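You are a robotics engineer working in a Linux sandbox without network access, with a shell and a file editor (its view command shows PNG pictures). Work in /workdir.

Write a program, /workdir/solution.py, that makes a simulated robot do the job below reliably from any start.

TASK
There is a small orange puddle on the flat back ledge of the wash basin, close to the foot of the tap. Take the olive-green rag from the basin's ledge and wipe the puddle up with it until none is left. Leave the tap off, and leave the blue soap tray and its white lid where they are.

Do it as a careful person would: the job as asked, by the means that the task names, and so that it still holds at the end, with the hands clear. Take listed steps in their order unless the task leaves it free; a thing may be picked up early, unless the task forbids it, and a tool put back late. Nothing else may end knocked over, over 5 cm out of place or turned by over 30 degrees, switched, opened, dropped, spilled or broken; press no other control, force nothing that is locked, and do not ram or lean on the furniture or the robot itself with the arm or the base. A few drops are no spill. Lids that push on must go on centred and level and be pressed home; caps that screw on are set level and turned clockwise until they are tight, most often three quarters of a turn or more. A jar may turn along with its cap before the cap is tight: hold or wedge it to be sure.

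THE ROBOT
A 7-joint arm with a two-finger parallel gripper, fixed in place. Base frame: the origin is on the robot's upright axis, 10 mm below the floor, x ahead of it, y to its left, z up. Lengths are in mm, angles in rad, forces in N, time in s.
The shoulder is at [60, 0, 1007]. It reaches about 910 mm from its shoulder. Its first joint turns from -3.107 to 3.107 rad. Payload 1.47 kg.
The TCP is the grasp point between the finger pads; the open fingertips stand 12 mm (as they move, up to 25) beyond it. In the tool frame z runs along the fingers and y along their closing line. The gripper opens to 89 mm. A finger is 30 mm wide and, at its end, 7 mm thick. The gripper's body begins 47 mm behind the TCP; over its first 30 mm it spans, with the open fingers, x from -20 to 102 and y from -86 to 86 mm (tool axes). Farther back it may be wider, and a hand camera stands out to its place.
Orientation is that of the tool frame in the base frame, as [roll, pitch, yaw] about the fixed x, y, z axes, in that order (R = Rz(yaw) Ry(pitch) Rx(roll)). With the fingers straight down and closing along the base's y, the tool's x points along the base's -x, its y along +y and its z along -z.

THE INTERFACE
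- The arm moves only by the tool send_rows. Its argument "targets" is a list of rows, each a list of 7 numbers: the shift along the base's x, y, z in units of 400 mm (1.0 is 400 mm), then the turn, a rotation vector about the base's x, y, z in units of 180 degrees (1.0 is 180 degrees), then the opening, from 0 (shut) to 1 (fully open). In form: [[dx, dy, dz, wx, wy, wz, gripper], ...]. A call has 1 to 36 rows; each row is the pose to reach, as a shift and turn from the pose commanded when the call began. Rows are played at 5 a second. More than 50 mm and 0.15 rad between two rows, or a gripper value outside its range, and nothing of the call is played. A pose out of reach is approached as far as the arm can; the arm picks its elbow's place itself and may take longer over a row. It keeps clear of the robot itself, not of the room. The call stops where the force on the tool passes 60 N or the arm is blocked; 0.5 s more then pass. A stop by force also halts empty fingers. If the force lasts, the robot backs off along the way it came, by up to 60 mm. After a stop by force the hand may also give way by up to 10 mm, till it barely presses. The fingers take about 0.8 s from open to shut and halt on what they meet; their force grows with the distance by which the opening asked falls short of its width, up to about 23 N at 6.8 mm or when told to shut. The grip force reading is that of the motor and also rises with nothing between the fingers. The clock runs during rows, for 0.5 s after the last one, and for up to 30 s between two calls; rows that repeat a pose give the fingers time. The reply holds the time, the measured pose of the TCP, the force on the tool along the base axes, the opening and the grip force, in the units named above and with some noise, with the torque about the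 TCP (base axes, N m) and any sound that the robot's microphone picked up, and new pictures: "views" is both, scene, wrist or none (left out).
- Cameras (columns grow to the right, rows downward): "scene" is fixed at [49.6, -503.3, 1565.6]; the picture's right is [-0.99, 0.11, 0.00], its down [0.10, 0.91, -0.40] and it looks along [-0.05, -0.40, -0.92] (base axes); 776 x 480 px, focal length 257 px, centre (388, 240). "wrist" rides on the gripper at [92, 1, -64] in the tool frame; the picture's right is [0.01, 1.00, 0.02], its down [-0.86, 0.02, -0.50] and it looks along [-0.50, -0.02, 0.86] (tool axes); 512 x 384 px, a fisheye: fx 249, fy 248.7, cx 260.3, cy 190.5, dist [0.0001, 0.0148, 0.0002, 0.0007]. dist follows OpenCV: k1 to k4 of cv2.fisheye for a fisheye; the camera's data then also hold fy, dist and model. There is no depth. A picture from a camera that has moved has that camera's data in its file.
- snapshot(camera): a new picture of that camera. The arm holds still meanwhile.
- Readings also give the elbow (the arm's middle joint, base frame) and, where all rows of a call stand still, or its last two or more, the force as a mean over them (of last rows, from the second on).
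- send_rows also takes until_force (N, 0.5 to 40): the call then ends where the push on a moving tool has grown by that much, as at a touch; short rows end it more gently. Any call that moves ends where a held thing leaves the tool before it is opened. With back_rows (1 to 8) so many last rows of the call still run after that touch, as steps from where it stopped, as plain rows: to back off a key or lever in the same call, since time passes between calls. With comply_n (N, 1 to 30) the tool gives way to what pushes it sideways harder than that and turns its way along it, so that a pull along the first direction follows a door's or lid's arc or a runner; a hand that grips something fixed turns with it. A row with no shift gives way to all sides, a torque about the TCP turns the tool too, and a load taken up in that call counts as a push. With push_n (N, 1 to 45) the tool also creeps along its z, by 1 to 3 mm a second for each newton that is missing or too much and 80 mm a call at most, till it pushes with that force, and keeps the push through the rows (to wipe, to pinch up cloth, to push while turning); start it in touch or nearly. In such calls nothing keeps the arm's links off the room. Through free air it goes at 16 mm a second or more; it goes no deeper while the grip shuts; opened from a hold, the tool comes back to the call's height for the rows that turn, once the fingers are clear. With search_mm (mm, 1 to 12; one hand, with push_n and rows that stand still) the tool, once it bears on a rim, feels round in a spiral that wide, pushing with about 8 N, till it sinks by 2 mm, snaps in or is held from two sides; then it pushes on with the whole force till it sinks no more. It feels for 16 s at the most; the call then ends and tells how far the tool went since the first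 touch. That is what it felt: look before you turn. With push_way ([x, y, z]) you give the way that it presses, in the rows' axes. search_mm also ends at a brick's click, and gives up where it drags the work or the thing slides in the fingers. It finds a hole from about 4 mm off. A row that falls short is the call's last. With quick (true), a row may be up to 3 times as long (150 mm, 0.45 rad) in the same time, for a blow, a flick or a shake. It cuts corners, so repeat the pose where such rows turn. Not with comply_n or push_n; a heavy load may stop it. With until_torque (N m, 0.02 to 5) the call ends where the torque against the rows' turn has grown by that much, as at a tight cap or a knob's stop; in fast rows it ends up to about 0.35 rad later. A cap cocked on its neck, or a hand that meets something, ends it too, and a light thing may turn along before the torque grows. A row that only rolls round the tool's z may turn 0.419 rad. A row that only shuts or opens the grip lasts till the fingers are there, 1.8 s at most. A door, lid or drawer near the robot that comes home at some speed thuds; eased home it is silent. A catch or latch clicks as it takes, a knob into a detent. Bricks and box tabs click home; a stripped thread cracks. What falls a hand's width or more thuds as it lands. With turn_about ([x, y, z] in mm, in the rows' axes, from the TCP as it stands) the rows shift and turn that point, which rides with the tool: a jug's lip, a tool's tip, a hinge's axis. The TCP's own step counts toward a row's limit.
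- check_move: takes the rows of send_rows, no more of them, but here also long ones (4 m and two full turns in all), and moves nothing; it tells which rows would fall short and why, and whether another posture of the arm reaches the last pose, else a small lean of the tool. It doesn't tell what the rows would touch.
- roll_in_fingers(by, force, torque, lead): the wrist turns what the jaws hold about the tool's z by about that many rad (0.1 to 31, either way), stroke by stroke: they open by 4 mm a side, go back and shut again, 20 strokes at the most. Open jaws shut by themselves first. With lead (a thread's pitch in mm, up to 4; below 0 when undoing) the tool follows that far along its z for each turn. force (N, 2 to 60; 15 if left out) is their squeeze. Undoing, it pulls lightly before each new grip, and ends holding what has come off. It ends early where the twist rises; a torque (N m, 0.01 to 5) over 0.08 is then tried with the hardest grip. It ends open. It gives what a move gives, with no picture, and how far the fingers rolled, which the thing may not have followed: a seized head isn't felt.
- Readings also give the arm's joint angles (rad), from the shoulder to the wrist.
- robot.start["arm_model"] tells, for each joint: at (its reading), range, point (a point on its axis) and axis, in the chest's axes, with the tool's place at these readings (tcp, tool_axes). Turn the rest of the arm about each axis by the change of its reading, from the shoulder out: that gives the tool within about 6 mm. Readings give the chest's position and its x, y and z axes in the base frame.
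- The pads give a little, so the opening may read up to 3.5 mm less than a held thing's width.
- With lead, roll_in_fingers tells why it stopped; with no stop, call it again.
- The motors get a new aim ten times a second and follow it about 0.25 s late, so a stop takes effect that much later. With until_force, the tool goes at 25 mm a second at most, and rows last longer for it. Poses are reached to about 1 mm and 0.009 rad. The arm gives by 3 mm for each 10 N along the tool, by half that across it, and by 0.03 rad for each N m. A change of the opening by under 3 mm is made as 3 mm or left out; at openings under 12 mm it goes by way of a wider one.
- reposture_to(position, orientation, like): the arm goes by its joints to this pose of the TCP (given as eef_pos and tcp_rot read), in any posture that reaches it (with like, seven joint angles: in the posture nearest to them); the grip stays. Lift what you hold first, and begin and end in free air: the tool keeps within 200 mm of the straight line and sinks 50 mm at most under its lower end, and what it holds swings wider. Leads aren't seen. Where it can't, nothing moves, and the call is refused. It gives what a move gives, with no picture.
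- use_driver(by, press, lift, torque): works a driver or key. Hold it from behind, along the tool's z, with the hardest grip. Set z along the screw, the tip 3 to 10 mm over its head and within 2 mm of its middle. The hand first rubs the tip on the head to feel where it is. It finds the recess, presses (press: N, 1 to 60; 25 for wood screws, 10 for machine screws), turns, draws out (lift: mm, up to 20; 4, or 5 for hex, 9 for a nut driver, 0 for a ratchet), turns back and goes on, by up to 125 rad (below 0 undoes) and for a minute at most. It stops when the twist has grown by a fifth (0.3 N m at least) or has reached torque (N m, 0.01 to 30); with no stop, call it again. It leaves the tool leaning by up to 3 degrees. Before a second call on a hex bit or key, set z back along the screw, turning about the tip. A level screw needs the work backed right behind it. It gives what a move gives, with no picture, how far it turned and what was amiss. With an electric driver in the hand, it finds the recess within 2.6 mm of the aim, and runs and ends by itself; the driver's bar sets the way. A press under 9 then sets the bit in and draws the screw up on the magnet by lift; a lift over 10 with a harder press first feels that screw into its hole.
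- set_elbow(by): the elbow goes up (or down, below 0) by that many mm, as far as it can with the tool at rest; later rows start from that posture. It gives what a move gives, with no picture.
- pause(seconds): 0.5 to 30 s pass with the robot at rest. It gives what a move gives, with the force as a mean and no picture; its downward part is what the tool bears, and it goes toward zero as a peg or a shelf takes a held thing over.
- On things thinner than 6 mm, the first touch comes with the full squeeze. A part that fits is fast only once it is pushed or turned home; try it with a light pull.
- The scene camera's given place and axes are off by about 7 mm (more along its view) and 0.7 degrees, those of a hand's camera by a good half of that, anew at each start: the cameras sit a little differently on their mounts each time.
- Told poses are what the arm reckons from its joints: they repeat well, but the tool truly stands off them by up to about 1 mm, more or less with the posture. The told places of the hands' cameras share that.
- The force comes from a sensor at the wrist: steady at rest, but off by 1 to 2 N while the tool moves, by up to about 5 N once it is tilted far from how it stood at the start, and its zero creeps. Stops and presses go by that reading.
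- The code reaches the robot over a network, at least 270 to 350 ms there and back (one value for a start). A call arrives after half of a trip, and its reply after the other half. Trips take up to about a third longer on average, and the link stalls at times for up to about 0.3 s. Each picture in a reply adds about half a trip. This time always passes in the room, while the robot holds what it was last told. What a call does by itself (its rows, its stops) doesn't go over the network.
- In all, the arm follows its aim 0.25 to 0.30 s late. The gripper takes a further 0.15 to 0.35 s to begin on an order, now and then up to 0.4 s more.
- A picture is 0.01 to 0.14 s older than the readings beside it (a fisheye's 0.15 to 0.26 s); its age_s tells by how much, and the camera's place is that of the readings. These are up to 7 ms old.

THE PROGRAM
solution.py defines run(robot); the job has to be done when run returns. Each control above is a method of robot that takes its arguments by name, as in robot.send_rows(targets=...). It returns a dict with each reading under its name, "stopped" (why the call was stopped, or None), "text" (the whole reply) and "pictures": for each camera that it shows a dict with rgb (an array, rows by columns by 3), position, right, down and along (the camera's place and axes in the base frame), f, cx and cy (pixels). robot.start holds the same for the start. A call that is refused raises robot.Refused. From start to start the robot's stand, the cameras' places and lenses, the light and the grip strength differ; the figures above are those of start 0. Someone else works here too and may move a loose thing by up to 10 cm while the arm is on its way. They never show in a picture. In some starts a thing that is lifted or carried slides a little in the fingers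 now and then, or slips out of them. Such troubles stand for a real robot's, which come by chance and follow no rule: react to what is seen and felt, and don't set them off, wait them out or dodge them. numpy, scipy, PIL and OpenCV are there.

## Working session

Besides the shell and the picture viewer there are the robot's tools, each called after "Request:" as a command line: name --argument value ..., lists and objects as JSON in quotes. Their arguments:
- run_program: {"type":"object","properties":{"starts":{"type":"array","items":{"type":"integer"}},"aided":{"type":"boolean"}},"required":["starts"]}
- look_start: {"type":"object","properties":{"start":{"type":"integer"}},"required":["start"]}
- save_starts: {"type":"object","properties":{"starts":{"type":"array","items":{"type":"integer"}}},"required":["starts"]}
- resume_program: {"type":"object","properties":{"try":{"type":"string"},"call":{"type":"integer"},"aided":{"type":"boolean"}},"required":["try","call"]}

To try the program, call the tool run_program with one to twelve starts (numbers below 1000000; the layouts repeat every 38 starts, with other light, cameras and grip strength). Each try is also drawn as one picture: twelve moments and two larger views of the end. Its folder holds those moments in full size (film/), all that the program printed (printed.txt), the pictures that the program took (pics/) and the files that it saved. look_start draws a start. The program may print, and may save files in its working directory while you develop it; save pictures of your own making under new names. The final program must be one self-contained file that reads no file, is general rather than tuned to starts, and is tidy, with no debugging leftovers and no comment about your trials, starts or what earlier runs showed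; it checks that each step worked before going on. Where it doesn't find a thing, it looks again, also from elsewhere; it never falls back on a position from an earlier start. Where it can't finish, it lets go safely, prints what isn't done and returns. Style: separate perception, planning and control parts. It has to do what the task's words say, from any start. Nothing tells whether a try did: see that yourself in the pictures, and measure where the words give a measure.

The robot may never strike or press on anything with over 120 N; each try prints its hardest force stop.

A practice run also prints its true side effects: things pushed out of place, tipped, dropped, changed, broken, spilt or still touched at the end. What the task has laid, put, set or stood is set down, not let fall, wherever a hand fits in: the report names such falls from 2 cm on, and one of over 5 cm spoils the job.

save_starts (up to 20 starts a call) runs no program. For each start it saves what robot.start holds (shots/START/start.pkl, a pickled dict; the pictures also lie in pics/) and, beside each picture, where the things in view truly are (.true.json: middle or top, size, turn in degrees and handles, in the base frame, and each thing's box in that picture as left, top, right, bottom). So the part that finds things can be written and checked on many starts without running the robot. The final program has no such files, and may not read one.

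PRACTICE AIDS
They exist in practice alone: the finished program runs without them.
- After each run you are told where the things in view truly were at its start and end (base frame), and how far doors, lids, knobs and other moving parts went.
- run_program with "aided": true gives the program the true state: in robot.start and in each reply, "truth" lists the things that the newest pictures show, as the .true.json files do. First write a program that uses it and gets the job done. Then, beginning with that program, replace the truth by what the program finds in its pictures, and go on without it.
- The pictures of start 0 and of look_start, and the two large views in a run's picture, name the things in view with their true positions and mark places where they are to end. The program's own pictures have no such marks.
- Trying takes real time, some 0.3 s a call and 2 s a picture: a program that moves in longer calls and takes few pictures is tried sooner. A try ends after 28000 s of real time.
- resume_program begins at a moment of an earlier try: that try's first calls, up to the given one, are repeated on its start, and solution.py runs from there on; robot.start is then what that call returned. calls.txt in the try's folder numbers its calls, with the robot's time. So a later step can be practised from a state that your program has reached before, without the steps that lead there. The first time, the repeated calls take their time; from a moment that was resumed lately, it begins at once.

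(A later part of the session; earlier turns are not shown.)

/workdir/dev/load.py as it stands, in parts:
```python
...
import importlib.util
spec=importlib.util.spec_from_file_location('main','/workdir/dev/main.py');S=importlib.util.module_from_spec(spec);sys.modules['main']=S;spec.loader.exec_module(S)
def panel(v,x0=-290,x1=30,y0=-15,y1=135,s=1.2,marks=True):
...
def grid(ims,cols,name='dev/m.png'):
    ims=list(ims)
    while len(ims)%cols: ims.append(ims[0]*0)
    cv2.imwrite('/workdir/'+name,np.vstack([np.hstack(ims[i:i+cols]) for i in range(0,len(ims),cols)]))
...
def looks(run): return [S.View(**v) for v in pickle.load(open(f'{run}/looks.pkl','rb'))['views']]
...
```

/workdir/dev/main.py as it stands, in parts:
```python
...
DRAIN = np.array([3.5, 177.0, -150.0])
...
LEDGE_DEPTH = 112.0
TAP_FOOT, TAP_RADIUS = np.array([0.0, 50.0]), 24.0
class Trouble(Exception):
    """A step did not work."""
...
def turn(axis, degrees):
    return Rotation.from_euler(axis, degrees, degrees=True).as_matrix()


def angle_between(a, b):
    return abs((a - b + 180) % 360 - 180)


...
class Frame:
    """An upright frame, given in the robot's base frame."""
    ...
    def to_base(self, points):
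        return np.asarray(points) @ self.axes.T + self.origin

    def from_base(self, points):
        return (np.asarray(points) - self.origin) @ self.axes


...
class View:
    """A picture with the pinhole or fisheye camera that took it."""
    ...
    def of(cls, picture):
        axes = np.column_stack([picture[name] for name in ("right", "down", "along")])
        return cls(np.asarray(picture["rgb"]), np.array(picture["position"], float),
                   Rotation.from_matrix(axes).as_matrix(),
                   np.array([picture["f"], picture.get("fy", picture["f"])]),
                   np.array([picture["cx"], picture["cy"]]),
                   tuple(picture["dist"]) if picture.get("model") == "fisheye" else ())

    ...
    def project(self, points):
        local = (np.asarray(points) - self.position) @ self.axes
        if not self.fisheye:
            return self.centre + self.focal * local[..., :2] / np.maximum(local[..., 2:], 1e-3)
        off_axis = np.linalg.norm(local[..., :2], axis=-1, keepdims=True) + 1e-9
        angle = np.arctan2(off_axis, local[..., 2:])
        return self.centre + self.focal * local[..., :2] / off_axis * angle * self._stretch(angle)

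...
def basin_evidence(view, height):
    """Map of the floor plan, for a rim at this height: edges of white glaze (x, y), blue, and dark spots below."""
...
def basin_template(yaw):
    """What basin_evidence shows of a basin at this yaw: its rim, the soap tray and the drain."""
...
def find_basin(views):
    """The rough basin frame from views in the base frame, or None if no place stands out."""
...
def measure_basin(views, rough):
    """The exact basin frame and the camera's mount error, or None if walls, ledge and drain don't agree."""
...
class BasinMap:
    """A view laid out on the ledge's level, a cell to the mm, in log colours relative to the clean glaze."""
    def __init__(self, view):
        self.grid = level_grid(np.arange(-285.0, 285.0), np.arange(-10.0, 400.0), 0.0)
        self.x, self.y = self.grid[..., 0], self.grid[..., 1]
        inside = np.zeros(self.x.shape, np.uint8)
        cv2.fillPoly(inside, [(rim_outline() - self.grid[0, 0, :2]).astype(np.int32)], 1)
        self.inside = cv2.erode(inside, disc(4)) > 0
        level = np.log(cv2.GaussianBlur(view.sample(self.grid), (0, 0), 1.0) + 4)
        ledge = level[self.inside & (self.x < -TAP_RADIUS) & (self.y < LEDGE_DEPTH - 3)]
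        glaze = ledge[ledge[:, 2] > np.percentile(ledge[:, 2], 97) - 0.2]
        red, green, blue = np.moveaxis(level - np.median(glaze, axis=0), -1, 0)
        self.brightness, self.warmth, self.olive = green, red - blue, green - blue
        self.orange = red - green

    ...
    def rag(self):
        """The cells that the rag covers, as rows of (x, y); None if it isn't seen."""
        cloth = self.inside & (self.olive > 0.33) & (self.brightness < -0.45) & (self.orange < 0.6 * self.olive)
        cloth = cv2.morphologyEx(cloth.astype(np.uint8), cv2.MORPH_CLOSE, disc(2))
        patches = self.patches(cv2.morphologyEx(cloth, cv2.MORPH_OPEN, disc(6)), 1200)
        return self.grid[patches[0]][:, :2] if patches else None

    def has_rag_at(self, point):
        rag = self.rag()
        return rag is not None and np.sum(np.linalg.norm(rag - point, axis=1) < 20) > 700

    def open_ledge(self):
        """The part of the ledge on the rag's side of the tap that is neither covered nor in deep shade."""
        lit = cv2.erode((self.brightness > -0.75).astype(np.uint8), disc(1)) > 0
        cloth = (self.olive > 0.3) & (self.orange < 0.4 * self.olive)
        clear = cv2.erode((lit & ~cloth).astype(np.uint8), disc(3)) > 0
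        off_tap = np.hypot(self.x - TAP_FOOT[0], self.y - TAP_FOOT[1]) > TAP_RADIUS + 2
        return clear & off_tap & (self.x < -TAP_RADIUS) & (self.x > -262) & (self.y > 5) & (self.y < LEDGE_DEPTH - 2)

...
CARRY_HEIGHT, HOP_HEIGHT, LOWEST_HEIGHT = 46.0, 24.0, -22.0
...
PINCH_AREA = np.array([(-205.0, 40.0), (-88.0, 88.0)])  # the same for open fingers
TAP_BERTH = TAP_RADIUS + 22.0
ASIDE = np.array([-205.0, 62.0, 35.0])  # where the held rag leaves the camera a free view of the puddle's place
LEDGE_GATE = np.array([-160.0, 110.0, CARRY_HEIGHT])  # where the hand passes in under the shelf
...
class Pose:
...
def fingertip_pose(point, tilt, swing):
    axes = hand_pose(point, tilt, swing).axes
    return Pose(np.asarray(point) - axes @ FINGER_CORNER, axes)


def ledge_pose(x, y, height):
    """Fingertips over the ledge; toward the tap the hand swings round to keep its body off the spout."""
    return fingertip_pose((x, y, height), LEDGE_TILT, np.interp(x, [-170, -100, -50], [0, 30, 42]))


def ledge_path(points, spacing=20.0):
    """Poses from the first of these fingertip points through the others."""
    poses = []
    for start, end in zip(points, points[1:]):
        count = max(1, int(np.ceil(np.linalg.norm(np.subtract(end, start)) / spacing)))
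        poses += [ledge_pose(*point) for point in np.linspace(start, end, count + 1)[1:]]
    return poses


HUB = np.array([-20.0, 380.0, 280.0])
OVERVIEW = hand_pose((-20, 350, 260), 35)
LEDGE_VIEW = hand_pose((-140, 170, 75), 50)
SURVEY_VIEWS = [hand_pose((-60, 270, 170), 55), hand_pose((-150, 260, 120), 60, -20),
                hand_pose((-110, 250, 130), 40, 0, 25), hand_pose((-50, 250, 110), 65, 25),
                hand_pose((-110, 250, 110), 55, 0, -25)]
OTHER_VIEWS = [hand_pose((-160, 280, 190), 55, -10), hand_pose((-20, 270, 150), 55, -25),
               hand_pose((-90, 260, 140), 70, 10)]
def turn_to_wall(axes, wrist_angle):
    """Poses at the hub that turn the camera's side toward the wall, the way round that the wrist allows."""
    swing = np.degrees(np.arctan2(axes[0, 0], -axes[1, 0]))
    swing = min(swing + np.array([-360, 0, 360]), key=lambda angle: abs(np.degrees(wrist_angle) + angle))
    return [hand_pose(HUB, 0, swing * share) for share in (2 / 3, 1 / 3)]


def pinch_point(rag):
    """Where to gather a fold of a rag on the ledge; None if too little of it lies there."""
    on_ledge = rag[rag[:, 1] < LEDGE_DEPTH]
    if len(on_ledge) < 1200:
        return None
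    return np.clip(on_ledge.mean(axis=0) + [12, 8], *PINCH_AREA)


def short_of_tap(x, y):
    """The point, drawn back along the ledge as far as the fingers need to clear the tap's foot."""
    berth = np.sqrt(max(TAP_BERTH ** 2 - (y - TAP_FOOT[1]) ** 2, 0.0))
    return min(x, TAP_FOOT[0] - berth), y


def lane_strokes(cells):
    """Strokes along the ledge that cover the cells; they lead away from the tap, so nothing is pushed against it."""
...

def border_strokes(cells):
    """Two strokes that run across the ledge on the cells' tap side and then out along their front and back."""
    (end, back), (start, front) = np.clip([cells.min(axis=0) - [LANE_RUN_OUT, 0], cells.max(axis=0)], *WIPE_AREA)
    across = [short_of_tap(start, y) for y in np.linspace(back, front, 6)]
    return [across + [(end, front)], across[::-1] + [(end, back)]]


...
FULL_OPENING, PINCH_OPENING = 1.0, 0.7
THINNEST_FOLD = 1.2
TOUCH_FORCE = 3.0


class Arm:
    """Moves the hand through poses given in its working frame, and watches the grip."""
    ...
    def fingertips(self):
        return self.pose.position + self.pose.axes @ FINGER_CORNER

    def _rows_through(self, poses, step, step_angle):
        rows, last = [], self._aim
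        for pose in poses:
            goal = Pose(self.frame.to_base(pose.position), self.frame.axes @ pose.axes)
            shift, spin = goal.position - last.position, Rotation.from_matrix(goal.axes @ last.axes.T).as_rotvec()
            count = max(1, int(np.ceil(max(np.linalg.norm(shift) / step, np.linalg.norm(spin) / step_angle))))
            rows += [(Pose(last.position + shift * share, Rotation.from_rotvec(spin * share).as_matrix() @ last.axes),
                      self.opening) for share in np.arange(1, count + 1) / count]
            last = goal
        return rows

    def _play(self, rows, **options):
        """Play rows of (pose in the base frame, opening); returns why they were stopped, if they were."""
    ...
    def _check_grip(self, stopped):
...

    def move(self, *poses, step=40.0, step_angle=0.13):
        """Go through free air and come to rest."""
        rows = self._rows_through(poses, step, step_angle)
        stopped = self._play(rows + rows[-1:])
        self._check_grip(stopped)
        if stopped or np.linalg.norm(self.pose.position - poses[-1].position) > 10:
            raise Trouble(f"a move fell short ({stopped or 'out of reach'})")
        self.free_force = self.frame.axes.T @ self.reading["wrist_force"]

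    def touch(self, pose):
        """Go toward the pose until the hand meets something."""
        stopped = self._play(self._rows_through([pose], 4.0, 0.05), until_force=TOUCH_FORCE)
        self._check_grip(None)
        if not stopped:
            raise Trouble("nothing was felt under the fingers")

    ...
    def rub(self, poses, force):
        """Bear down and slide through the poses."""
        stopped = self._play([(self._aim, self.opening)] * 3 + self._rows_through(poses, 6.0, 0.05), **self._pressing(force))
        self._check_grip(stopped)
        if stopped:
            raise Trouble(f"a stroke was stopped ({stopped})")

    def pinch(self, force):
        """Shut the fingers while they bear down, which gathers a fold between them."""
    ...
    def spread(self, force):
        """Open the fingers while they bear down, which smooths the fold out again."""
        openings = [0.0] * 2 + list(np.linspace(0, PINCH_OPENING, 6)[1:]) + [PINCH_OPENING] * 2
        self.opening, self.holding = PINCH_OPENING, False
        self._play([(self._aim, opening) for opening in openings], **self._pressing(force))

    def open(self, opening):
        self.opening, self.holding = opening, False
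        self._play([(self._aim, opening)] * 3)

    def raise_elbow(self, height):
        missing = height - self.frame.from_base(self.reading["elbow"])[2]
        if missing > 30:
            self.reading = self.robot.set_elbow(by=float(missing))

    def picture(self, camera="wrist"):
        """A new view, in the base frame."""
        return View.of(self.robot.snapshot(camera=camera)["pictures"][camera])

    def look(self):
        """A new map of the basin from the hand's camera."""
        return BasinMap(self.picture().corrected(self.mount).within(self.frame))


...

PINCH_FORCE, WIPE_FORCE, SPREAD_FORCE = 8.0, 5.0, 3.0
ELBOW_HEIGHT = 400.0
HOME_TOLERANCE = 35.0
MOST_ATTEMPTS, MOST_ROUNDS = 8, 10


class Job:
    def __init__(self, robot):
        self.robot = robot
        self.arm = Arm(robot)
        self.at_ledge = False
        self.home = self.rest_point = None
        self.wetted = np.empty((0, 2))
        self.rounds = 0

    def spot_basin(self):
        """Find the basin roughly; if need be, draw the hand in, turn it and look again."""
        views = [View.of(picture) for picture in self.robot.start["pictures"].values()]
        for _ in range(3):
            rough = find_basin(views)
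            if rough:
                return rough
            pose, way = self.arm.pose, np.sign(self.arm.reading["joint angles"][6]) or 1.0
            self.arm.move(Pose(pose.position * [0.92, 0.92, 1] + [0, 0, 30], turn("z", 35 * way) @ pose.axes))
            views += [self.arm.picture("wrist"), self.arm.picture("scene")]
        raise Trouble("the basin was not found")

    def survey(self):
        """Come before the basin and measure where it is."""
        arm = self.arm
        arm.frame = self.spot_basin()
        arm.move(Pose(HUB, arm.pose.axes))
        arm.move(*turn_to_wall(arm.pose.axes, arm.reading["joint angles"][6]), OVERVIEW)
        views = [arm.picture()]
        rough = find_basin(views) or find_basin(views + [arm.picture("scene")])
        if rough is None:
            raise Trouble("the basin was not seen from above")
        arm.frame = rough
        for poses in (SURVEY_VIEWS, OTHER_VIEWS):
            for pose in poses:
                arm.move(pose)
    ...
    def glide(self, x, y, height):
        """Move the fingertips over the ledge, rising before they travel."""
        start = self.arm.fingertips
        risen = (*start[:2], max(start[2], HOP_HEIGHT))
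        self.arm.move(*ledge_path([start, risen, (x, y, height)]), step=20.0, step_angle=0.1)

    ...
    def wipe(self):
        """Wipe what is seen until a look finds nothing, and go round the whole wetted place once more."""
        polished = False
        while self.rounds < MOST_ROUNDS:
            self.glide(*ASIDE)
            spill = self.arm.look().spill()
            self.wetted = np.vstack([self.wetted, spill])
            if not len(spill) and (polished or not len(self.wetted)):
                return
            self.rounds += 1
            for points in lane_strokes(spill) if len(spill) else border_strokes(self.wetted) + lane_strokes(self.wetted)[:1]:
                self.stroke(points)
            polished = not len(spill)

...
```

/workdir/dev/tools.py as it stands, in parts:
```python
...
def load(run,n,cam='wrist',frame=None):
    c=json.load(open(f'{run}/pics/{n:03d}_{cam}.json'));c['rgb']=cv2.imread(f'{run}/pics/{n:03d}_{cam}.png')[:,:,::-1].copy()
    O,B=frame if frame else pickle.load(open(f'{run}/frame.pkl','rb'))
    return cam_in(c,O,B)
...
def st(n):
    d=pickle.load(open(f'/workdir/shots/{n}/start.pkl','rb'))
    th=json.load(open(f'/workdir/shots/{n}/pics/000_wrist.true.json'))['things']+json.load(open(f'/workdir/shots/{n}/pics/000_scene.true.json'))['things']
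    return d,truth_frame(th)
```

```bash
cd /workdir; cat >> dev/load.py <<'E'
def trueframe(s):
    d,(O,B)=st(s%38);return S.Frame(O+B@[193,-50,-5],np.degrees(np.arctan2(B[1,0],B[0,0]))+.8)
def startviews(s): return [S.View.of(p) for p in pickle.load(open(f'/workdir/shots/{s}/start.pkl','rb'))['pictures'].values()]
E
cat > dev/fb.py <<'E'
from load import *
import os
templates=[S.basin_template(y) for y in S.SEARCH_YAWS]
def fb(views):
    found=[]
    for h in S.SEARCH_HEIGHTS:
        ev=sum(S.basin_evidence(v,h) for v in views)/len(views)
        for yaw,t in zip(S.SEARCH_YAWS,templates):
            _,sc,_,c=cv2.minMaxLoc(cv2.matchTemplate(ev,t,cv2.TM_CCORR))
            m=(np.array(c)+S.TEMPLATE_CELLS//2)*S.SEARCH_CELL-S.SEARCH_RANGE
            found.append((sc,S.Frame(np.r_[m-S.turn('z',yaw)[:2,:2]@S.BASIN_MIDDLE,h],yaw)))
    sc,b=max(found,key=lambda e:e[0]);return sc,max(o for o,f in found if S.angle_between(f.yaw,b.yaw)>25),b
if __name__=='__main__':
  R=[]
  for s in sorted(int(x) for x in os.listdir('shots')):
    T=trueframe(s);sc,rv,b=fb(startviews(s))
    e=T.from_base(b.to_base(S.OVERVIEW.position))-S.OVERVIEW.position
    R.append((s,s%38,sc,sc/rv,*e,(b.yaw-T.yaw+180)%360-180))
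  R=np.array(R);np.save('dev/fb.npy',R);np.set_printoptions(precision=2,suppress=True)
  print(R[np.argsort(R[:,3])[:10]]);print(R[np.argsort(R[:,2])[:6]]);print(R[np.argsort(-np.abs(R[:,4:7]).max(1))[:6]]);print(np.abs(R[:,7]).max(),len(R))
E
time python3 dev/fb.py
```

```text
[[ 63.    25.     0.68   1.11  -7.06  -9.38   8.     3.1 ]
 [ 25.    25.     0.72   1.21   0.8   -0.31 -12.     3.1 ]
 [114.     0.     0.74   1.23 -12.97 -13.13   9.     5.65]
 [121.     7.     0.67   1.26   9.64  -6.78 -15.    -1.61]
 [324.    20.     0.9    1.28 -14.02  -2.18   9.     6.43]
 [ 13.    13.     0.7    1.29  24.9    4.48 -15.    -8.66]
 [172.    20.     0.86   1.29 -21.99 -11.15   9.     6.43]
 [354.    12.     0.57   1.3   -8.12   2.5   -9.     2.1 ]
 [ 79.     3.     0.83   1.31  -5.49 -13.5   -4.     3.76]
 [156.     4.     0.52   1.32  -7.99  -0.07  -6.     2.35]]
[[156.     4.     0.52   1.32  -7.99  -0.07  -6.     2.35]
 [354.    12.     0.57   1.3   -8.12   2.5   -9.     2.1 ]
 [115.     1.     0.59   1.48   0.97   4.01   7.    -1.57]
 [  4.     4.     0.61   1.43  -7.99  -0.07  -6.     2.35]
 [ 12.    12.     0.61   1.54  -8.12   2.5   -9.     2.1 ]
 [  9.     9.     0.65   1.48  -7.76  -5.65 -16.     2.89]]
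[[129.    15.     0.73   1.36  -4.97  -5.78 -37.    -2.85]
 [164.    12.     0.81   1.4  -34.73   0.09  -9.     6.1 ]
 [ 77.     1.     0.82   1.47   1.98 -12.93 -33.    -1.57]
 [215.    25.     0.8    1.64  19.61  -6.58 -32.    -0.9 ]
 [198.     8.     1.02   1.5  -31.12  -9.04 -13.     1.2 ]
 [286.    20.     0.93   1.42 -30.96  -3.19   9.     6.43]]
8.655617430916266 106
real	7m30.597s
user	7m20.817s
sys	0m5.680s
```

```bash
cd /workdir; python3 - <<'E'
s=open('dev/main.py').read()
s=s.replace('''        for _ in range(3):
            rough = find_basin(views)
            if rough:
                return rough
            pose, way''','''        while (rough := find_basin(views)) is None:
            if len(views) >= MOST_SEARCH_VIEWS:
                raise Trouble("the basin was not found")
            pose, way''').replace('''self.arm.picture("scene")]
        raise Trouble("the basin was not found")
''','''self.arm.picture("scene")]
        return rough
''').replace("MOST_ATTEMPTS, MOST_ROUNDS = 8, 10","MOST_SEARCH_VIEWS, MOST_ATTEMPTS, MOST_ROUNDS = 10, 8, 10")
s=s.replace("        polished = False\n        while","        while").replace("(polished or","(self.polished or").replace("            polished = not","            self.polished = not").replace("        self.rounds = 0\n","        self.rounds = 0\n        self.polished = False\n")
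open('dev/main.py','w').write(s)
E
cat > dev/faults.py <<'E'

def _drop(job):
    arm=job.arm
    arm._play([(arm._aim,0.35)]*3); o=arm.opening; arm.opening=0.35; arm.holding=False
    t=arm.fingertips; arm.move(ledge_pose(t[0]-5,t[1]+25,58)); arm.opening=0.0
    arm._play([(arm._aim,0.0)]*3); arm.holding=True
    print('INJECTED drop at',t,'width',arm.reading['gripper_width']); arm._check_grip('drop')
def _scenario(name):
    kind,*a=name.split(':'); a=[float(x) for x in a]
    stroke=Job.stroke; n=[0]
    if kind=='drop':
        def s(self,p):
            n[0]+=1
            if n[0]==a[0]:
                self.glide(a[1],a[2],a[3]); _drop(self)
            stroke(self,p)
        Job.stroke=s
    if kind=='soak':
        rub=Arm.rub
        def r(self,*x):
            n[0]+=1
            if n[0]==1: self.robot.pause(seconds=a[0])
            rub(self,*x)
        Arm.rub=r
    if kind=='look':
        fb=find_basin
        def f(v):
            n[0]+=1; r=fb(v); print('find',len(v),r)
            return None if n[0]<=a[0] else r
        globals()['find_basin']=f
        mb=measure_basin
        globals()['measure_basin']=lambda v,r: mb(v,r) if len(v)>6 else None
        Job.do=lambda self:(self.survey(),self.arm.look(),print(self.arm.frame))
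_run2=run
def run(robot):
    p=np.array(robot.start['pictures']['scene']['position'])
    _scenario(min(_TABLE,key=lambda e:np.linalg.norm(p-e[0]))[1]); _run2(robot)
E
cat > dev/mkf.py <<'E'
import sys,pickle
T=[]
for a in sys.argv[1:]:
    s,n=a.split('=');T.append(([float(x) for x in pickle.load(open(f'shots/{s}/start.pkl','rb'))['pictures']['scene']['position']],n))
open('solution.py','w').write(''.join(open(f'dev/{f}.py').read() for f in('main','dbg','faults'))+f'_TABLE={T}\n')
E
python3 dev/mkf.py 3=drop:1:-65:55:24 6=drop:3:-65:92:24 7=drop:2:-90:150:24 14=drop:2:-170:135:24 15=soak:8 156=look:4 354=look:4 115=look:4
```

```text
(no output)
```

Request:
run_program --starts '[3,6,7,14,15,156,354,115]' --aided true

```text
start 3: the program ran to its end; ended at 160 s after 67 calls; force stops 0; side effects: none; picture: runs/019_start3/film.png
truly, at the start (base frame, mm): wiping rag middle [222.0, -755.0, 849.0], its own corners [[310.0, -729.0, 863.0], [210.0, -839.0, 865.0], [207.0, -835.0, 859.0], [307.0, -730.0, 865.0]], 48% lying open; basin tap middle [348.0, -609.0, 952.0], turned to 0.0 degrees (shut 0.0, open 90.0); soap case lid middle [388.0, -535.0, 858.0], turned 176.0 degrees; soap case middle [464.0, -428.0, 854.0], turned -90.0 degrees
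truly, at the end (base frame, mm): wiping rag middle [235.0, -746.0, 857.0], its own corners [[221.0, -735.0, 847.0], [202.0, -795.0, 845.0], [221.0, -793.0, 850.0], [242.0, -770.0, 844.0]], 22% lying open; basin tap middle [348.0, -609.0, 952.0], turned to 0.0 degrees (shut 0.0, open 90.0); soap case lid middle [388.0, -535.0, 858.0], turned 176.0 degrees; soap case middle [464.0, -428.0, 854.0], turned -90.0 degrees
truly, parts that move: basin tap turns from 0 (shut) to 90 (open) degrees: 0 at the start, 0 to 0 on the way, 0 at the end
INJECTED drop at [-65.5  54.7  24. ] width 0.0
the rag slipped out of the fingers; trying again
Done: the puddle is wiped up and the rag is back on the ledge.

start 6: the program ran to its end; ended at 166 s after 73 calls; force stops 0; side effects: none; picture: runs/019_start6/film.png
truly, at the start (base frame, mm): wiping rag middle [223.0, -734.0, 855.0], its own corners [[311.0, -713.0, 869.0], [207.0, -817.0, 871.0], [204.0, -814.0, 865.0], [309.0, -714.0, 871.0]], 48% lying open; basin tap middle [355.0, -595.0, 958.0], turned to 0.0 degrees (shut 0.0, open 90.0); soap case lid middle [399.0, -522.0, 864.0], turned 173.0 degrees
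truly, at the end (base frame, mm): wiping rag middle [235.0, -715.0, 864.0], its own corners [[274.0, -663.0, 876.0], [220.0, -781.0, 882.0], [214.0, -775.0, 883.0], [268.0, -662.0, 873.0]], 28% lying open; basin tap middle [355.0, -595.0, 958.0], turned to 0.0 degrees (shut 0.0, open 90.0); soap case lid middle [399.0, -522.0, 864.0], turned 173.0 degrees; soap case middle [475.0, -423.0, 860.0], turned -110.0 degrees
truly, parts that move: basin tap turns from 0 (shut) to 90 (open) degrees: 0 at the start, 0 to 0 on the way, 0 at the end
INJECTED drop at [-65.6  92.4  21.2] width 0.0
the rag slipped out of the fingers; trying again
Done: the puddle is wiped up and the rag is back on the ledge.

start 7: the program ran to its end; ended at 94 s after 53 calls; force stops 0; side effects: none; picture: runs/019_start7/film.png
truly, at the start (base frame, mm): wiping rag middle [254.0, -724.0, 840.0], its own corners [[340.0, -697.0, 855.0], [243.0, -808.0, 857.0], [240.0, -805.0, 851.0], [338.0, -698.0, 856.0]], 48% lying open; basin tap middle [377.0, -577.0, 944.0], turned to 0.0 degrees (shut 0.0, open 90.0); soap case lid middle [418.0, -498.0, 850.0], turned 163.0 degrees
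truly, at the end (base frame, mm): wiping rag middle [243.0, -576.0, 726.0], its own corners [[281.0, -509.0, 740.0], [240.0, -614.0, 790.0], [251.0, -606.0, 779.0], [257.0, -493.0, 715.0]], 33% lying open; basin tap middle [377.0, -577.0, 944.0], turned to 0.0 degrees (shut 0.0, open 90.0); soap case lid middle [418.0, -498.0, 850.0], turned 163.0 degrees; soap case middle [489.0, -397.0, 846.0], turned -127.0 degrees
truly, parts that move: basin tap turns from 0 (shut) to 90 (open) degrees: 0 at the start, 0 to 0 on the way, 0 at the end
INJECTED drop at [-90.8 150.6  21.1] width 0.0
the rag slipped out of the fingers; trying again
the rag is not on the ledge; trying again
the rag is not on the ledge; trying again
the rag is not on the ledge; trying again
the rag is not on the ledge; trying again
the rag is not on the ledge; trying again
the rag is not on the ledge; trying again
Not done: the rag is not on the ledge.

start 14: the program ran to its end; ended at 102 s after 53 calls; force stops 0; side effects: none; picture: runs/019_start14/film.png
truly, at the start (base frame, mm): wiping rag middle [209.0, -748.0, 853.0], its own corners [[298.0, -729.0, 868.0], [191.0, -831.0, 870.0], [189.0, -827.0, 864.0], [296.0, -729.0, 869.0]], 48% lying open; basin tap middle [345.0, -612.0, 956.0], turned to 0.0 degrees (shut 0.0, open 90.0); soap case lid middle [392.0, -546.0, 863.0], turned -180.0 degrees
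truly, at the end (base frame, mm): wiping rag middle [171.0, -604.0, 727.0], its own corners [[129.0, -597.0, 735.0], [117.0, -586.0, 727.0], [126.0, -589.0, 728.0], [151.0, -589.0, 735.0]], 20% lying open; basin tap middle [345.0, -612.0, 956.0], turned to 0.0 degrees (shut 0.0, open 90.0); soap case lid middle [392.0, -546.0, 863.0], turned -180.0 degrees; soap case middle [456.0, -432.0, 859.0], turned -98.0 degrees
truly, parts that move: basin tap turns from 0 (shut) to 90 (open) degrees: 0 at the start, 0 to 0 on the way, 0 at the end
INJECTED drop at [-171.4  135.6   21.5] width 0.0
the rag slipped out of the fingers; trying again
the rag is not on the ledge; trying again
the rag is not on the ledge; trying again
the rag is not on the ledge; trying again
the rag is not on the ledge; trying again
the rag is not on the ledge; trying again
the rag is not on the ledge; trying again
Not done: the rag is not on the ledge.

start 15: the program ran to its end; ended at 153 s after 57 calls; force stops 0; side effects: none; picture: runs/019_start15/film.png
truly, at the start (base frame, mm): wiping rag middle [271.0, -711.0, 842.0], its own corners [[357.0, -682.0, 856.0], [262.0, -795.0, 859.0], [259.0, -792.0, 852.0], [355.0, -683.0, 858.0]], 48% lying open
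truly, at the end (base frame, mm): wiping rag middle [258.0, -711.0, 848.0], its own corners [[302.0, -673.0, 840.0], [239.0, -785.0, 862.0], [239.0, -780.0, 857.0], [310.0, -662.0, 854.0]], 33% lying open; basin tap middle [390.0, -560.0, 945.0], turned to 0.0 degrees (shut 0.0, open 90.0); soap case lid middle [428.0, -486.0, 852.0], turned 164.0 degrees; soap case middle [493.0, -368.0, 847.0], turned -86.0 degrees
truly, parts that move: basin tap turns from 0 (shut) to 90 (open) degrees: 0 at the start, 0 to 0 on the way, 0 at the end
Done: the puddle is wiped up and the rag is back on the ledge.

start 156: the program ran to its end; ended at 69 s after 33 calls; force stops 0; side effects: none; picture: runs/019_start156/film.png
truly, at the start (base frame, mm): wiping rag middle [713.0, -343.0, 851.0], its own corners [[762.0, -266.0, 865.0], [759.0, -414.0, 867.0], [755.0, -413.0, 861.0], [761.0, -268.0, 867.0]], 48% lying open; bathroom door middle [-243.0, -480.0, 1004.0], turned to 0.0 degrees (shut 0.0, open 100.0)
truly, at the end (base frame, mm): wiping rag middle [713.0, -343.0, 851.0], its own corners [[762.0, -266.0, 865.0], [759.0, -414.0, 867.0], [755.0, -413.0, 861.0], [761.0, -268.0, 867.0]], 48% lying open; basin tap middle [712.0, -151.0, 954.0], turned to 0.0 degrees (shut 0.0, open 90.0); soap case lid middle [688.0, -73.0, 860.0], turned -151.0 degrees; soap case middle [675.0, 60.0, 856.0], turned -87.0 degrees
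truly, parts that move: bathroom door turns from 0 (shut) to 100 (open) degrees: 0 at the start, 0 to 0 on the way, 0 at the end; basin tap turns from 0 (shut) to 90 (open) degrees: 0 at the start, 0 to 0 on the way, 0 at the end
find 2 Frame(origin=array([ 765.9, -144.7,  840. ]), yaw=np.float64(92.0))
find 4 Frame(origin=array([ 752.8, -142. ,  860. ]), yaw=np.float64(96.0))
find 6 Frame(origin=array([ 753.9, -156.7,  860. ]), yaw=np.float64(92.0))
find 8 Frame(origin=array([ 753.9, -156.7,  860. ]), yaw=np.float64(92.0))
find 10 Frame(origin=array([ 753.9, -156.7,  860. ]), yaw=np.float64(92.0))
find 1 Frame(origin=array([ 765.9, -147.3,  840. ]), yaw=np.float64(88.0))
Frame(origin=array([ 762.9, -151. ,  846. ]), yaw=np.float64(89.6406120326255))
Done: the puddle is wiped up and the rag is back on the ledge.

start 354: the program ran to its end; ended at 69 s after 33 calls; force stops 0; side effects: none; picture: runs/019_start354/film.png
truly, at the start (base frame, mm): wiping rag middle [767.0, 183.0, 854.0], its own corners [[749.0, 272.0, 868.0], [850.0, 164.0, 870.0], [846.0, 162.0, 864.0], [750.0, 270.0, 869.0]], 48% lying open
truly, at the end (base frame, mm): wiping rag middle [767.0, 183.0, 854.0], its own corners [[749.0, 272.0, 868.0], [850.0, 164.0, 870.0], [846.0, 162.0, 864.0], [750.0, 270.0, 869.0]], 48% lying open; basin tap middle [632.0, 320.0, 957.0], turned to 0.0 degrees (shut 0.0, open 90.0); soap case lid middle [559.0, 370.0, 863.0], turned -104.0 degrees; soap case middle [458.0, 443.0, 859.0], turned -7.0 degrees
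truly, parts that move: basin tap turns from 0 (shut) to 90 (open) degrees: 0 at the start, 0 to 0 on the way, 0 at the end
find 2 Frame(origin=array([665.9, 359.1, 840. ]), yaw=np.float64(136.0))
find 4 Frame(origin=array([665.9, 359.1, 840. ]), yaw=np.float64(136.0))
find 6 Frame(origin=array([677.9, 359.1, 840. ]), yaw=np.float64(136.0))
find 8 Frame(origin=array([677.9, 359.1, 840. ]), yaw=np.float64(136.0))
find 10 Frame(origin=array([677.9, 359.1, 840. ]), yaw=np.float64(136.0))
find 1 Frame(origin=array([665.9, 371.1, 840. ]), yaw=np.float64(136.0))
Frame(origin=array([667.5, 356.2, 850. ]), yaw=np.float64(134.20525381333036))
Done: the puddle is wiped up and the rag is back on the ledge.

start 115: the program ran to its end; ended at 29 s after 12 calls; force stops 0; side effects: none; picture: runs/019_start115/film.png
truly, at the start (base frame, mm): wiping rag middle [161.0, -782.0, 838.0], its own corners [[251.0, -768.0, 852.0], [139.0, -864.0, 855.0], [137.0, -861.0, 848.0], [248.0, -768.0, 854.0]], 48% lying open; basin tap middle [303.0, -653.0, 941.0], turned to 0.0 degrees (shut 0.0, open 90.0); soap case lid middle [342.0, -583.0, 847.0], turned 162.0 degrees; soap case middle [437.0, -485.0, 843.0], turned -123.0 degrees
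truly, at the end (base frame, mm): wiping rag middle [161.0, -782.0, 838.0], its own corners [[251.0, -768.0, 852.0], [139.0, -864.0, 855.0], [137.0, -861.0, 848.0], [248.0, -768.0, 854.0]], 48% lying open
truly, parts that move: basin tap turns from 0 (shut) to 90 (open) degrees: 0 at the start, 0 to 0 on the way, 0 at the end
find 2 Frame(origin=array([ 331. , -696.9,  840. ]), yaw=np.float64(40.0))
find 4 Frame(origin=array([ 331. , -696.9,  840. ]), yaw=np.float64(40.0))
find 6 Frame(origin=array([ 331. , -696.9,  840. ]), yaw=np.float64(40.0))
find 8 Frame(origin=array([ 343. , -696.9,  840. ]), yaw=np.float64(40.0))
find 10 None
Not done: the basin was not found.
```

```bash
cd /workdir; cat > dev/t.py <<'E'
from load import *
ims=[]
for s,p in((7,(243,-576,726)),(14,(171,-604,727))):
    r=f'runs/019_start{s}';L=looks(r);vs,_,F,m=survey(r);print(F.from_base(p))
    for v in (L[-1],):
        im=(255*(v.rgb[...,::-1]/255.)**.7).astype(np.uint8).copy();c=S.BasinMap(v).rag()
        for q in v.project(np.c_[c,c[:,0]*0])[::40]: cv2.circle(im,tuple(int(x) for x in q),0,(0,255,0))
        ims.append(im)
grid(ims,2)
print(st(7)[0]['arm_model']['range'])
E
python3 dev/t.py; grep -n "" runs/019_start7/calls.txt | sed -n '30,42p' | cut -d: -f2 | tr '\n' ';'
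```

```text
[ -85.7  154.1 -111. ]
[-119.9  176.  -123. ]
[[-3.05433, 3.05433], [-2.02458, 2.05949], [-3.05433, 3.05433], [-0.05236, 3.15905], [-3.05433, 3.05433], [-1.65806, 3.10669], [-3.05433, 3.05433]]
30 63.5 s send_rows;31 66.0 s send_rows;32 68.0 s send_rows;33 69.4 s send_rows;34 71.5 s send_rows;35 72.7 s pause;36 75.0 s send_rows;37 77.2 s send_rows;38 78.8 s send_rows;39 81.7 s send_rows;40 83.1 s send_rows;41 83.4 s snapshot;42 84.8 s send_rows;
```

View /workdir/dev/m.png

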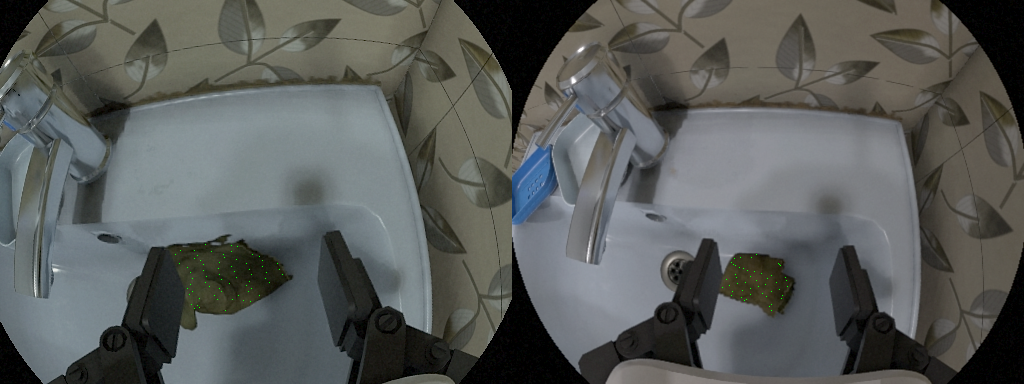

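```bash
cd /workdir; python3 - <<'E'
s=open('dev/main.py').read()
def rep(a,b):
    global s
    assert s.count(a)==1,(s.count(a),a); s=s.replace(a,b)
rep('''        self.x, self.y = self.grid[..., 0], self.grid[..., 1]
''','''        self.x, self.y = self.grid[..., 0], self.grid[..., 1]
        self.eye = view.position
''')
rep('''    def open_ledge(self):''','''    def sunk(self, cell, height):
        """Where a thing that shows at this cell is, if it lies at another height than the ledge."""
        return self.eye[:2] + (cell - self.eye[:2]) * (1 - height / self.eye[2])

    def open_ledge(self):''')
a=s.index('def pinch_point');b=s.index('def short_of_tap')
s=s[:a]+'''def pinch_point(rag):
    """Where to gather a fold of a rag on the ledge; None if too little of it lies there."""
    on_ledge = rag[rag[:, 1] < LEDGE_DEPTH]
    if len(on_ledge) < 1200:
        return None
    return np.clip(on_ledge.mean(axis=0) + PINCH_OFFSET, *PINCH_AREA)


'''+s[b:]
rep('''TAP_BERTH = TAP_RADIUS + 22.0
''','''BOWL_AREA = np.array([(-150.0, 160.0), (-60.0, 260.0)])  # where the hand fits down into the bowl
PINCH_OFFSET = np.array([12.0, 8.0])  # from the rag's middle, away from the room's corner
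TAP_BERTH = TAP_RADIUS + 22.0
''')
rep('''def ledge_path(points''','''def bowl_pose(x, y, height):
    """Fingertips in the bowl; the hand leans so that its camera clears the ledge and its wrist the front rim."""
    return fingertip_pose((x, y, height), np.interp(y, BOWL_AREA[:, 1], [45, 15]), 0.0)


def ledge_path(points''')
a=s.index('PINCH_FORCE, WIPE_FORCE')
s=s[:a]+'''PINCH_FORCE, WIPE_FORCE, SPREAD_FORCE = 8.0, 5.0, 3.0
ELBOW_HEIGHT = 400.0
HOME_TOLERANCE = 35.0
SEARCH_TURNS = (-30, 60, 40, -140)
MOST_ATTEMPTS, MOST_ROUNDS = 8, 10


class Job:
    def __init__(self, robot):
        self.robot = robot
        self.arm = Arm(robot)
        self.at_ledge = False
        self.home = None  # the rag's middle where it was taken
        self.grip_offset = np.zeros(2)  # from the rag's middle to the fingers
        self.wetted = np.empty((0, 2))  # every cell that was ever seen wet
        self.rounds = 0
        self.polished = False

    def spot_basin(self):
        """Find the basin roughly; if need be, draw the hand in, turn it and look again."""
        views = [View.of(picture) for picture in self.robot.start["pictures"].values()]
        rough = find_basin(views)
        for angle in SEARCH_TURNS:
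            if rough:
                break
            pose = self.arm.pose
            self.arm.move(Pose(pose.position * [0.94, 0.94, 1] + [0, 0, 30], turn("z", angle) @ pose.axes))
            views += [self.arm.picture("wrist"), self.arm.picture("scene")]
            rough = find_basin(views) or find_basin(views[-2:])
        if rough is None:
            raise Trouble("the basin was not found")
        return rough

    def survey(self):
        """Come before the basin and measure where it is."""
        arm = self.arm
        arm.frame = self.spot_basin()
        arm.move(Pose(HUB, arm.pose.axes))
        arm.move(*turn_to_wall(arm.pose.axes, arm.reading["joint angles"][6]), OVERVIEW)
        views = [arm.picture()]
        rough = find_basin(views) or find_basin(views + [arm.picture("scene")])
        if rough is None:
            raise Trouble("the basin was not seen from above")
        arm.frame = rough
        for poses in (SURVEY_VIEWS, OTHER_VIEWS):
            for pose in poses:
                arm.move(pose)
                views.append(arm.picture())
            measured = measure_basin(views, rough)
            if measured:
                arm.frame, arm.mount = measured
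                arm.move(LEDGE_VIEW)
                arm.raise_elbow(ELBOW_HEIGHT)
                return
        raise Trouble("the basin's place could not be measured")

    def glide(self, x, y, height):
        """Move the fingertips over the ledge, rising before they travel."""
        if not self.at_ledge:
            self.at_ledge = True
            self.arm.move(LEDGE_VIEW, ledge_pose(*LEDGE_GATE), step=SLOW_STEP)
        start = self.arm.fingertips
        risen = (*start[:2], max(start[2], HOP_HEIGHT))
        self.arm.move(*ledge_path([start, risen, (x, y, height)]), step=SLOW_STEP)

    def stand_back(self):
        """Bring the hand out from under the shelf, to where it sees the whole ledge."""
        if self.at_ledge:
            self.glide(*self.arm.fingertips[:2], CARRY_HEIGHT)
            self.glide(*LEDGE_GATE)
        self.arm.move(LEDGE_VIEW)
        self.at_ledge = False

    def look_round(self):
        """Maps of the basin: from before the ledge, then from elsewhere for as long as more are asked for."""
        self.stand_back()
        yield self.arm.look()
        for pose in OTHER_VIEWS:
            self.arm.move(pose)
            seen = self.arm.look()
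            self.arm.move(LEDGE_VIEW)
            yield seen

    def take_rag(self):
        """Find the rag, pinch up a fold of it and lift it."""
        self.let_go()
        seen = next((seen for seen in self.look_round() if seen.rag() is not None), None)
        if seen is None:
            raise Trouble("the rag was not found")
        middle, point = seen.rag().mean(axis=0), pinch_point(seen.rag())
        if point is None:
            self.take_from_bowl(np.clip(seen.sunk(middle, DRAIN[2] + 35), *BOWL_AREA))
        else:
            self.take_from_ledge(point, middle)

    def take_from_ledge(self, point, middle):
        self.glide(*point, CARRY_HEIGHT)
        self.glide(*point, HOP_HEIGHT)
        if not self.arm.look().has_rag_at(point):
            raise Trouble("the rag is no longer where it was seen")
        self.arm.touch(ledge_pose(*point, LOWEST_HEIGHT))
        self.arm.pinch(PINCH_FORCE)
        self.note_grip(point - middle, middle)
        self.glide(*point, CARRY_HEIGHT)

    def take_from_bowl(self, point):
        above = bowl_pose(*point, CARRY_HEIGHT)
        self.arm.move(above, step=SLOW_STEP)
        try:
            self.arm.touch(bowl_pose(*point, DRAIN[2] + LOWEST_HEIGHT))
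            self.arm.pinch(PINCH_FORCE)
            self.note_grip(np.zeros(2), ASIDE[:2])
        finally:
            self.arm.move(above, step=SLOW_STEP)

    def note_grip(self, offset, home):
        self.grip_offset = offset
        if self.home is None:
            self.home = home

    def note_spill(self, seen):
        spill = seen.spill()
        self.wetted = np.vstack([self.wetted, spill])
        self.polished &= not len(spill)
        return spill

    def stroke(self, points):
        self.glide(*points[0], HOP_HEIGHT)
        self.arm.touch(ledge_pose(*points[0], LOWEST_HEIGHT))
        height = self.arm.fingertips[2]
        self.arm.rub(ledge_path([(x, y, height) for x, y in points], RUB_STEP), WIPE_FORCE)

    def wipe(self):
        """Wipe what is seen until a look finds nothing, and go over the whole wetted place once more."""
        while self.rounds < MOST_ROUNDS:
            self.glide(*ASIDE)
            spill = self.note_spill(self.arm.look())
            if self.polished or not len(self.wetted):
                return
            self.rounds += 1
            for points in lane_strokes(spill) if len(spill) else polishing_strokes(self.wetted):
                self.stroke(points)
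            self.polished = not len(spill)

    def let_go(self):
        """Lay a held rag down at its place, or else just open the fingers where there is room for them."""
        if self.arm.holding:
            point = np.clip(self.home + self.grip_offset, *PINCH_AREA)
            self.glide(*point, HOP_HEIGHT)
            self.arm.touch(ledge_pose(*point, LOWEST_HEIGHT))
            self.arm.spread(SPREAD_FORCE)
        elif self.arm.opening != PINCH_OPENING:
            if self.at_ledge:
                self.glide(*np.clip(self.arm.fingertips[:2], *PINCH_AREA), HOP_HEIGHT)
            self.arm.open(PINCH_OPENING)

    def inspect(self):
        """With the hand clear, the ledge has to be clean and the rag at its place."""
        for seen in self.look_round():
            if len(self.note_spill(seen)):
                raise Trouble("some of the puddle is left")
            rag = seen.rag()
            if rag is None or np.linalg.norm(rag.mean(axis=0) - self.home) > HOME_TOLERANCE:
                raise Trouble("the rag is not back at its place")
            if len(self.wetted):
                return
        raise Trouble("no puddle was found")

    def do(self):
        self.survey()
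        for attempt in range(1, MOST_ATTEMPTS + 1):
            try:
                if not self.arm.holding:
                    self.take_rag()
                self.wipe()
                self.let_go()
                self.inspect()
                return
            except Trouble as trouble:
                if attempt == MOST_ATTEMPTS or self.rounds == MOST_ROUNDS:
                    raise
                print(f"Trying again: {trouble}.")

    def withdraw(self):
        """Let go and get clear of the ledge, as far as that still works."""
        for step in (self.let_go, self.stand_back) if self.at_ledge or self.arm.holding else ():
            try:
                step()
            except (Trouble, self.robot.Refused) as trouble:
                print(f"While withdrawing: {trouble}.")


def run(robot):
    job = Job(robot)
    try:
        job.do()
        print("Done: the puddle is wiped up and the rag is back on the ledge.")
    except (Trouble, robot.Refused) as trouble:
        job.withdraw()
        print(f"Not done: {'putting the rag back' if job.polished else 'wiping the puddle up'}, as {trouble}.")
'''
rep('''def border_strokes(cells):
    """Two strokes that run across the ledge on the cells' tap side and then out along their front and back."""''','''def polishing_strokes(cells):
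    """Across the cells' tap side and out along their front, the same along their back, then through the middle."""''')
rep("across[::-1] + [(end, back)]]","across[::-1] + [(end, back)], lane_strokes(cells)[0]]")
rep("TOUCH_FORCE = 3.0\n","TOUCH_FORCE = 3.0\nFAST_STEP, SLOW_STEP, RUB_STEP, TOUCH_STEP = 40.0, 20.0, 6.0, 4.0  # the way made in one row\nSTEP_ANGLE = 0.12  # rad\n")
rep("def _rows_through(self, poses, step, step_angle):","def _rows_through(self, poses, step):")
rep("np.linalg.norm(spin) / step_angle","np.linalg.norm(spin) / STEP_ANGLE")
rep("def move(self, *poses, step=40.0, step_angle=0.13):","def move(self, *poses, step=FAST_STEP):")
rep("self._rows_through(poses, step, step_angle)","self._rows_through(poses, step)")
rep("self._rows_through([pose], 4.0, 0.05)","self._rows_through([pose], TOUCH_STEP)")
rep("self._rows_through(poses, 6.0, 0.05)","self._rows_through(poses, RUB_STEP)")
open('dev/main.py','w').write(s)
E
python3 dev/mkf.py 3=drop:1:-100:165:24 7=drop:2:-90:150:24 14=drop:2:-170:135:24 12=drop:1:-130:150:24 5=drop:1:-120:112:24 16=drop:4:-75:105:30 115=look:7 63=look:0
```

```text
(no output)
```

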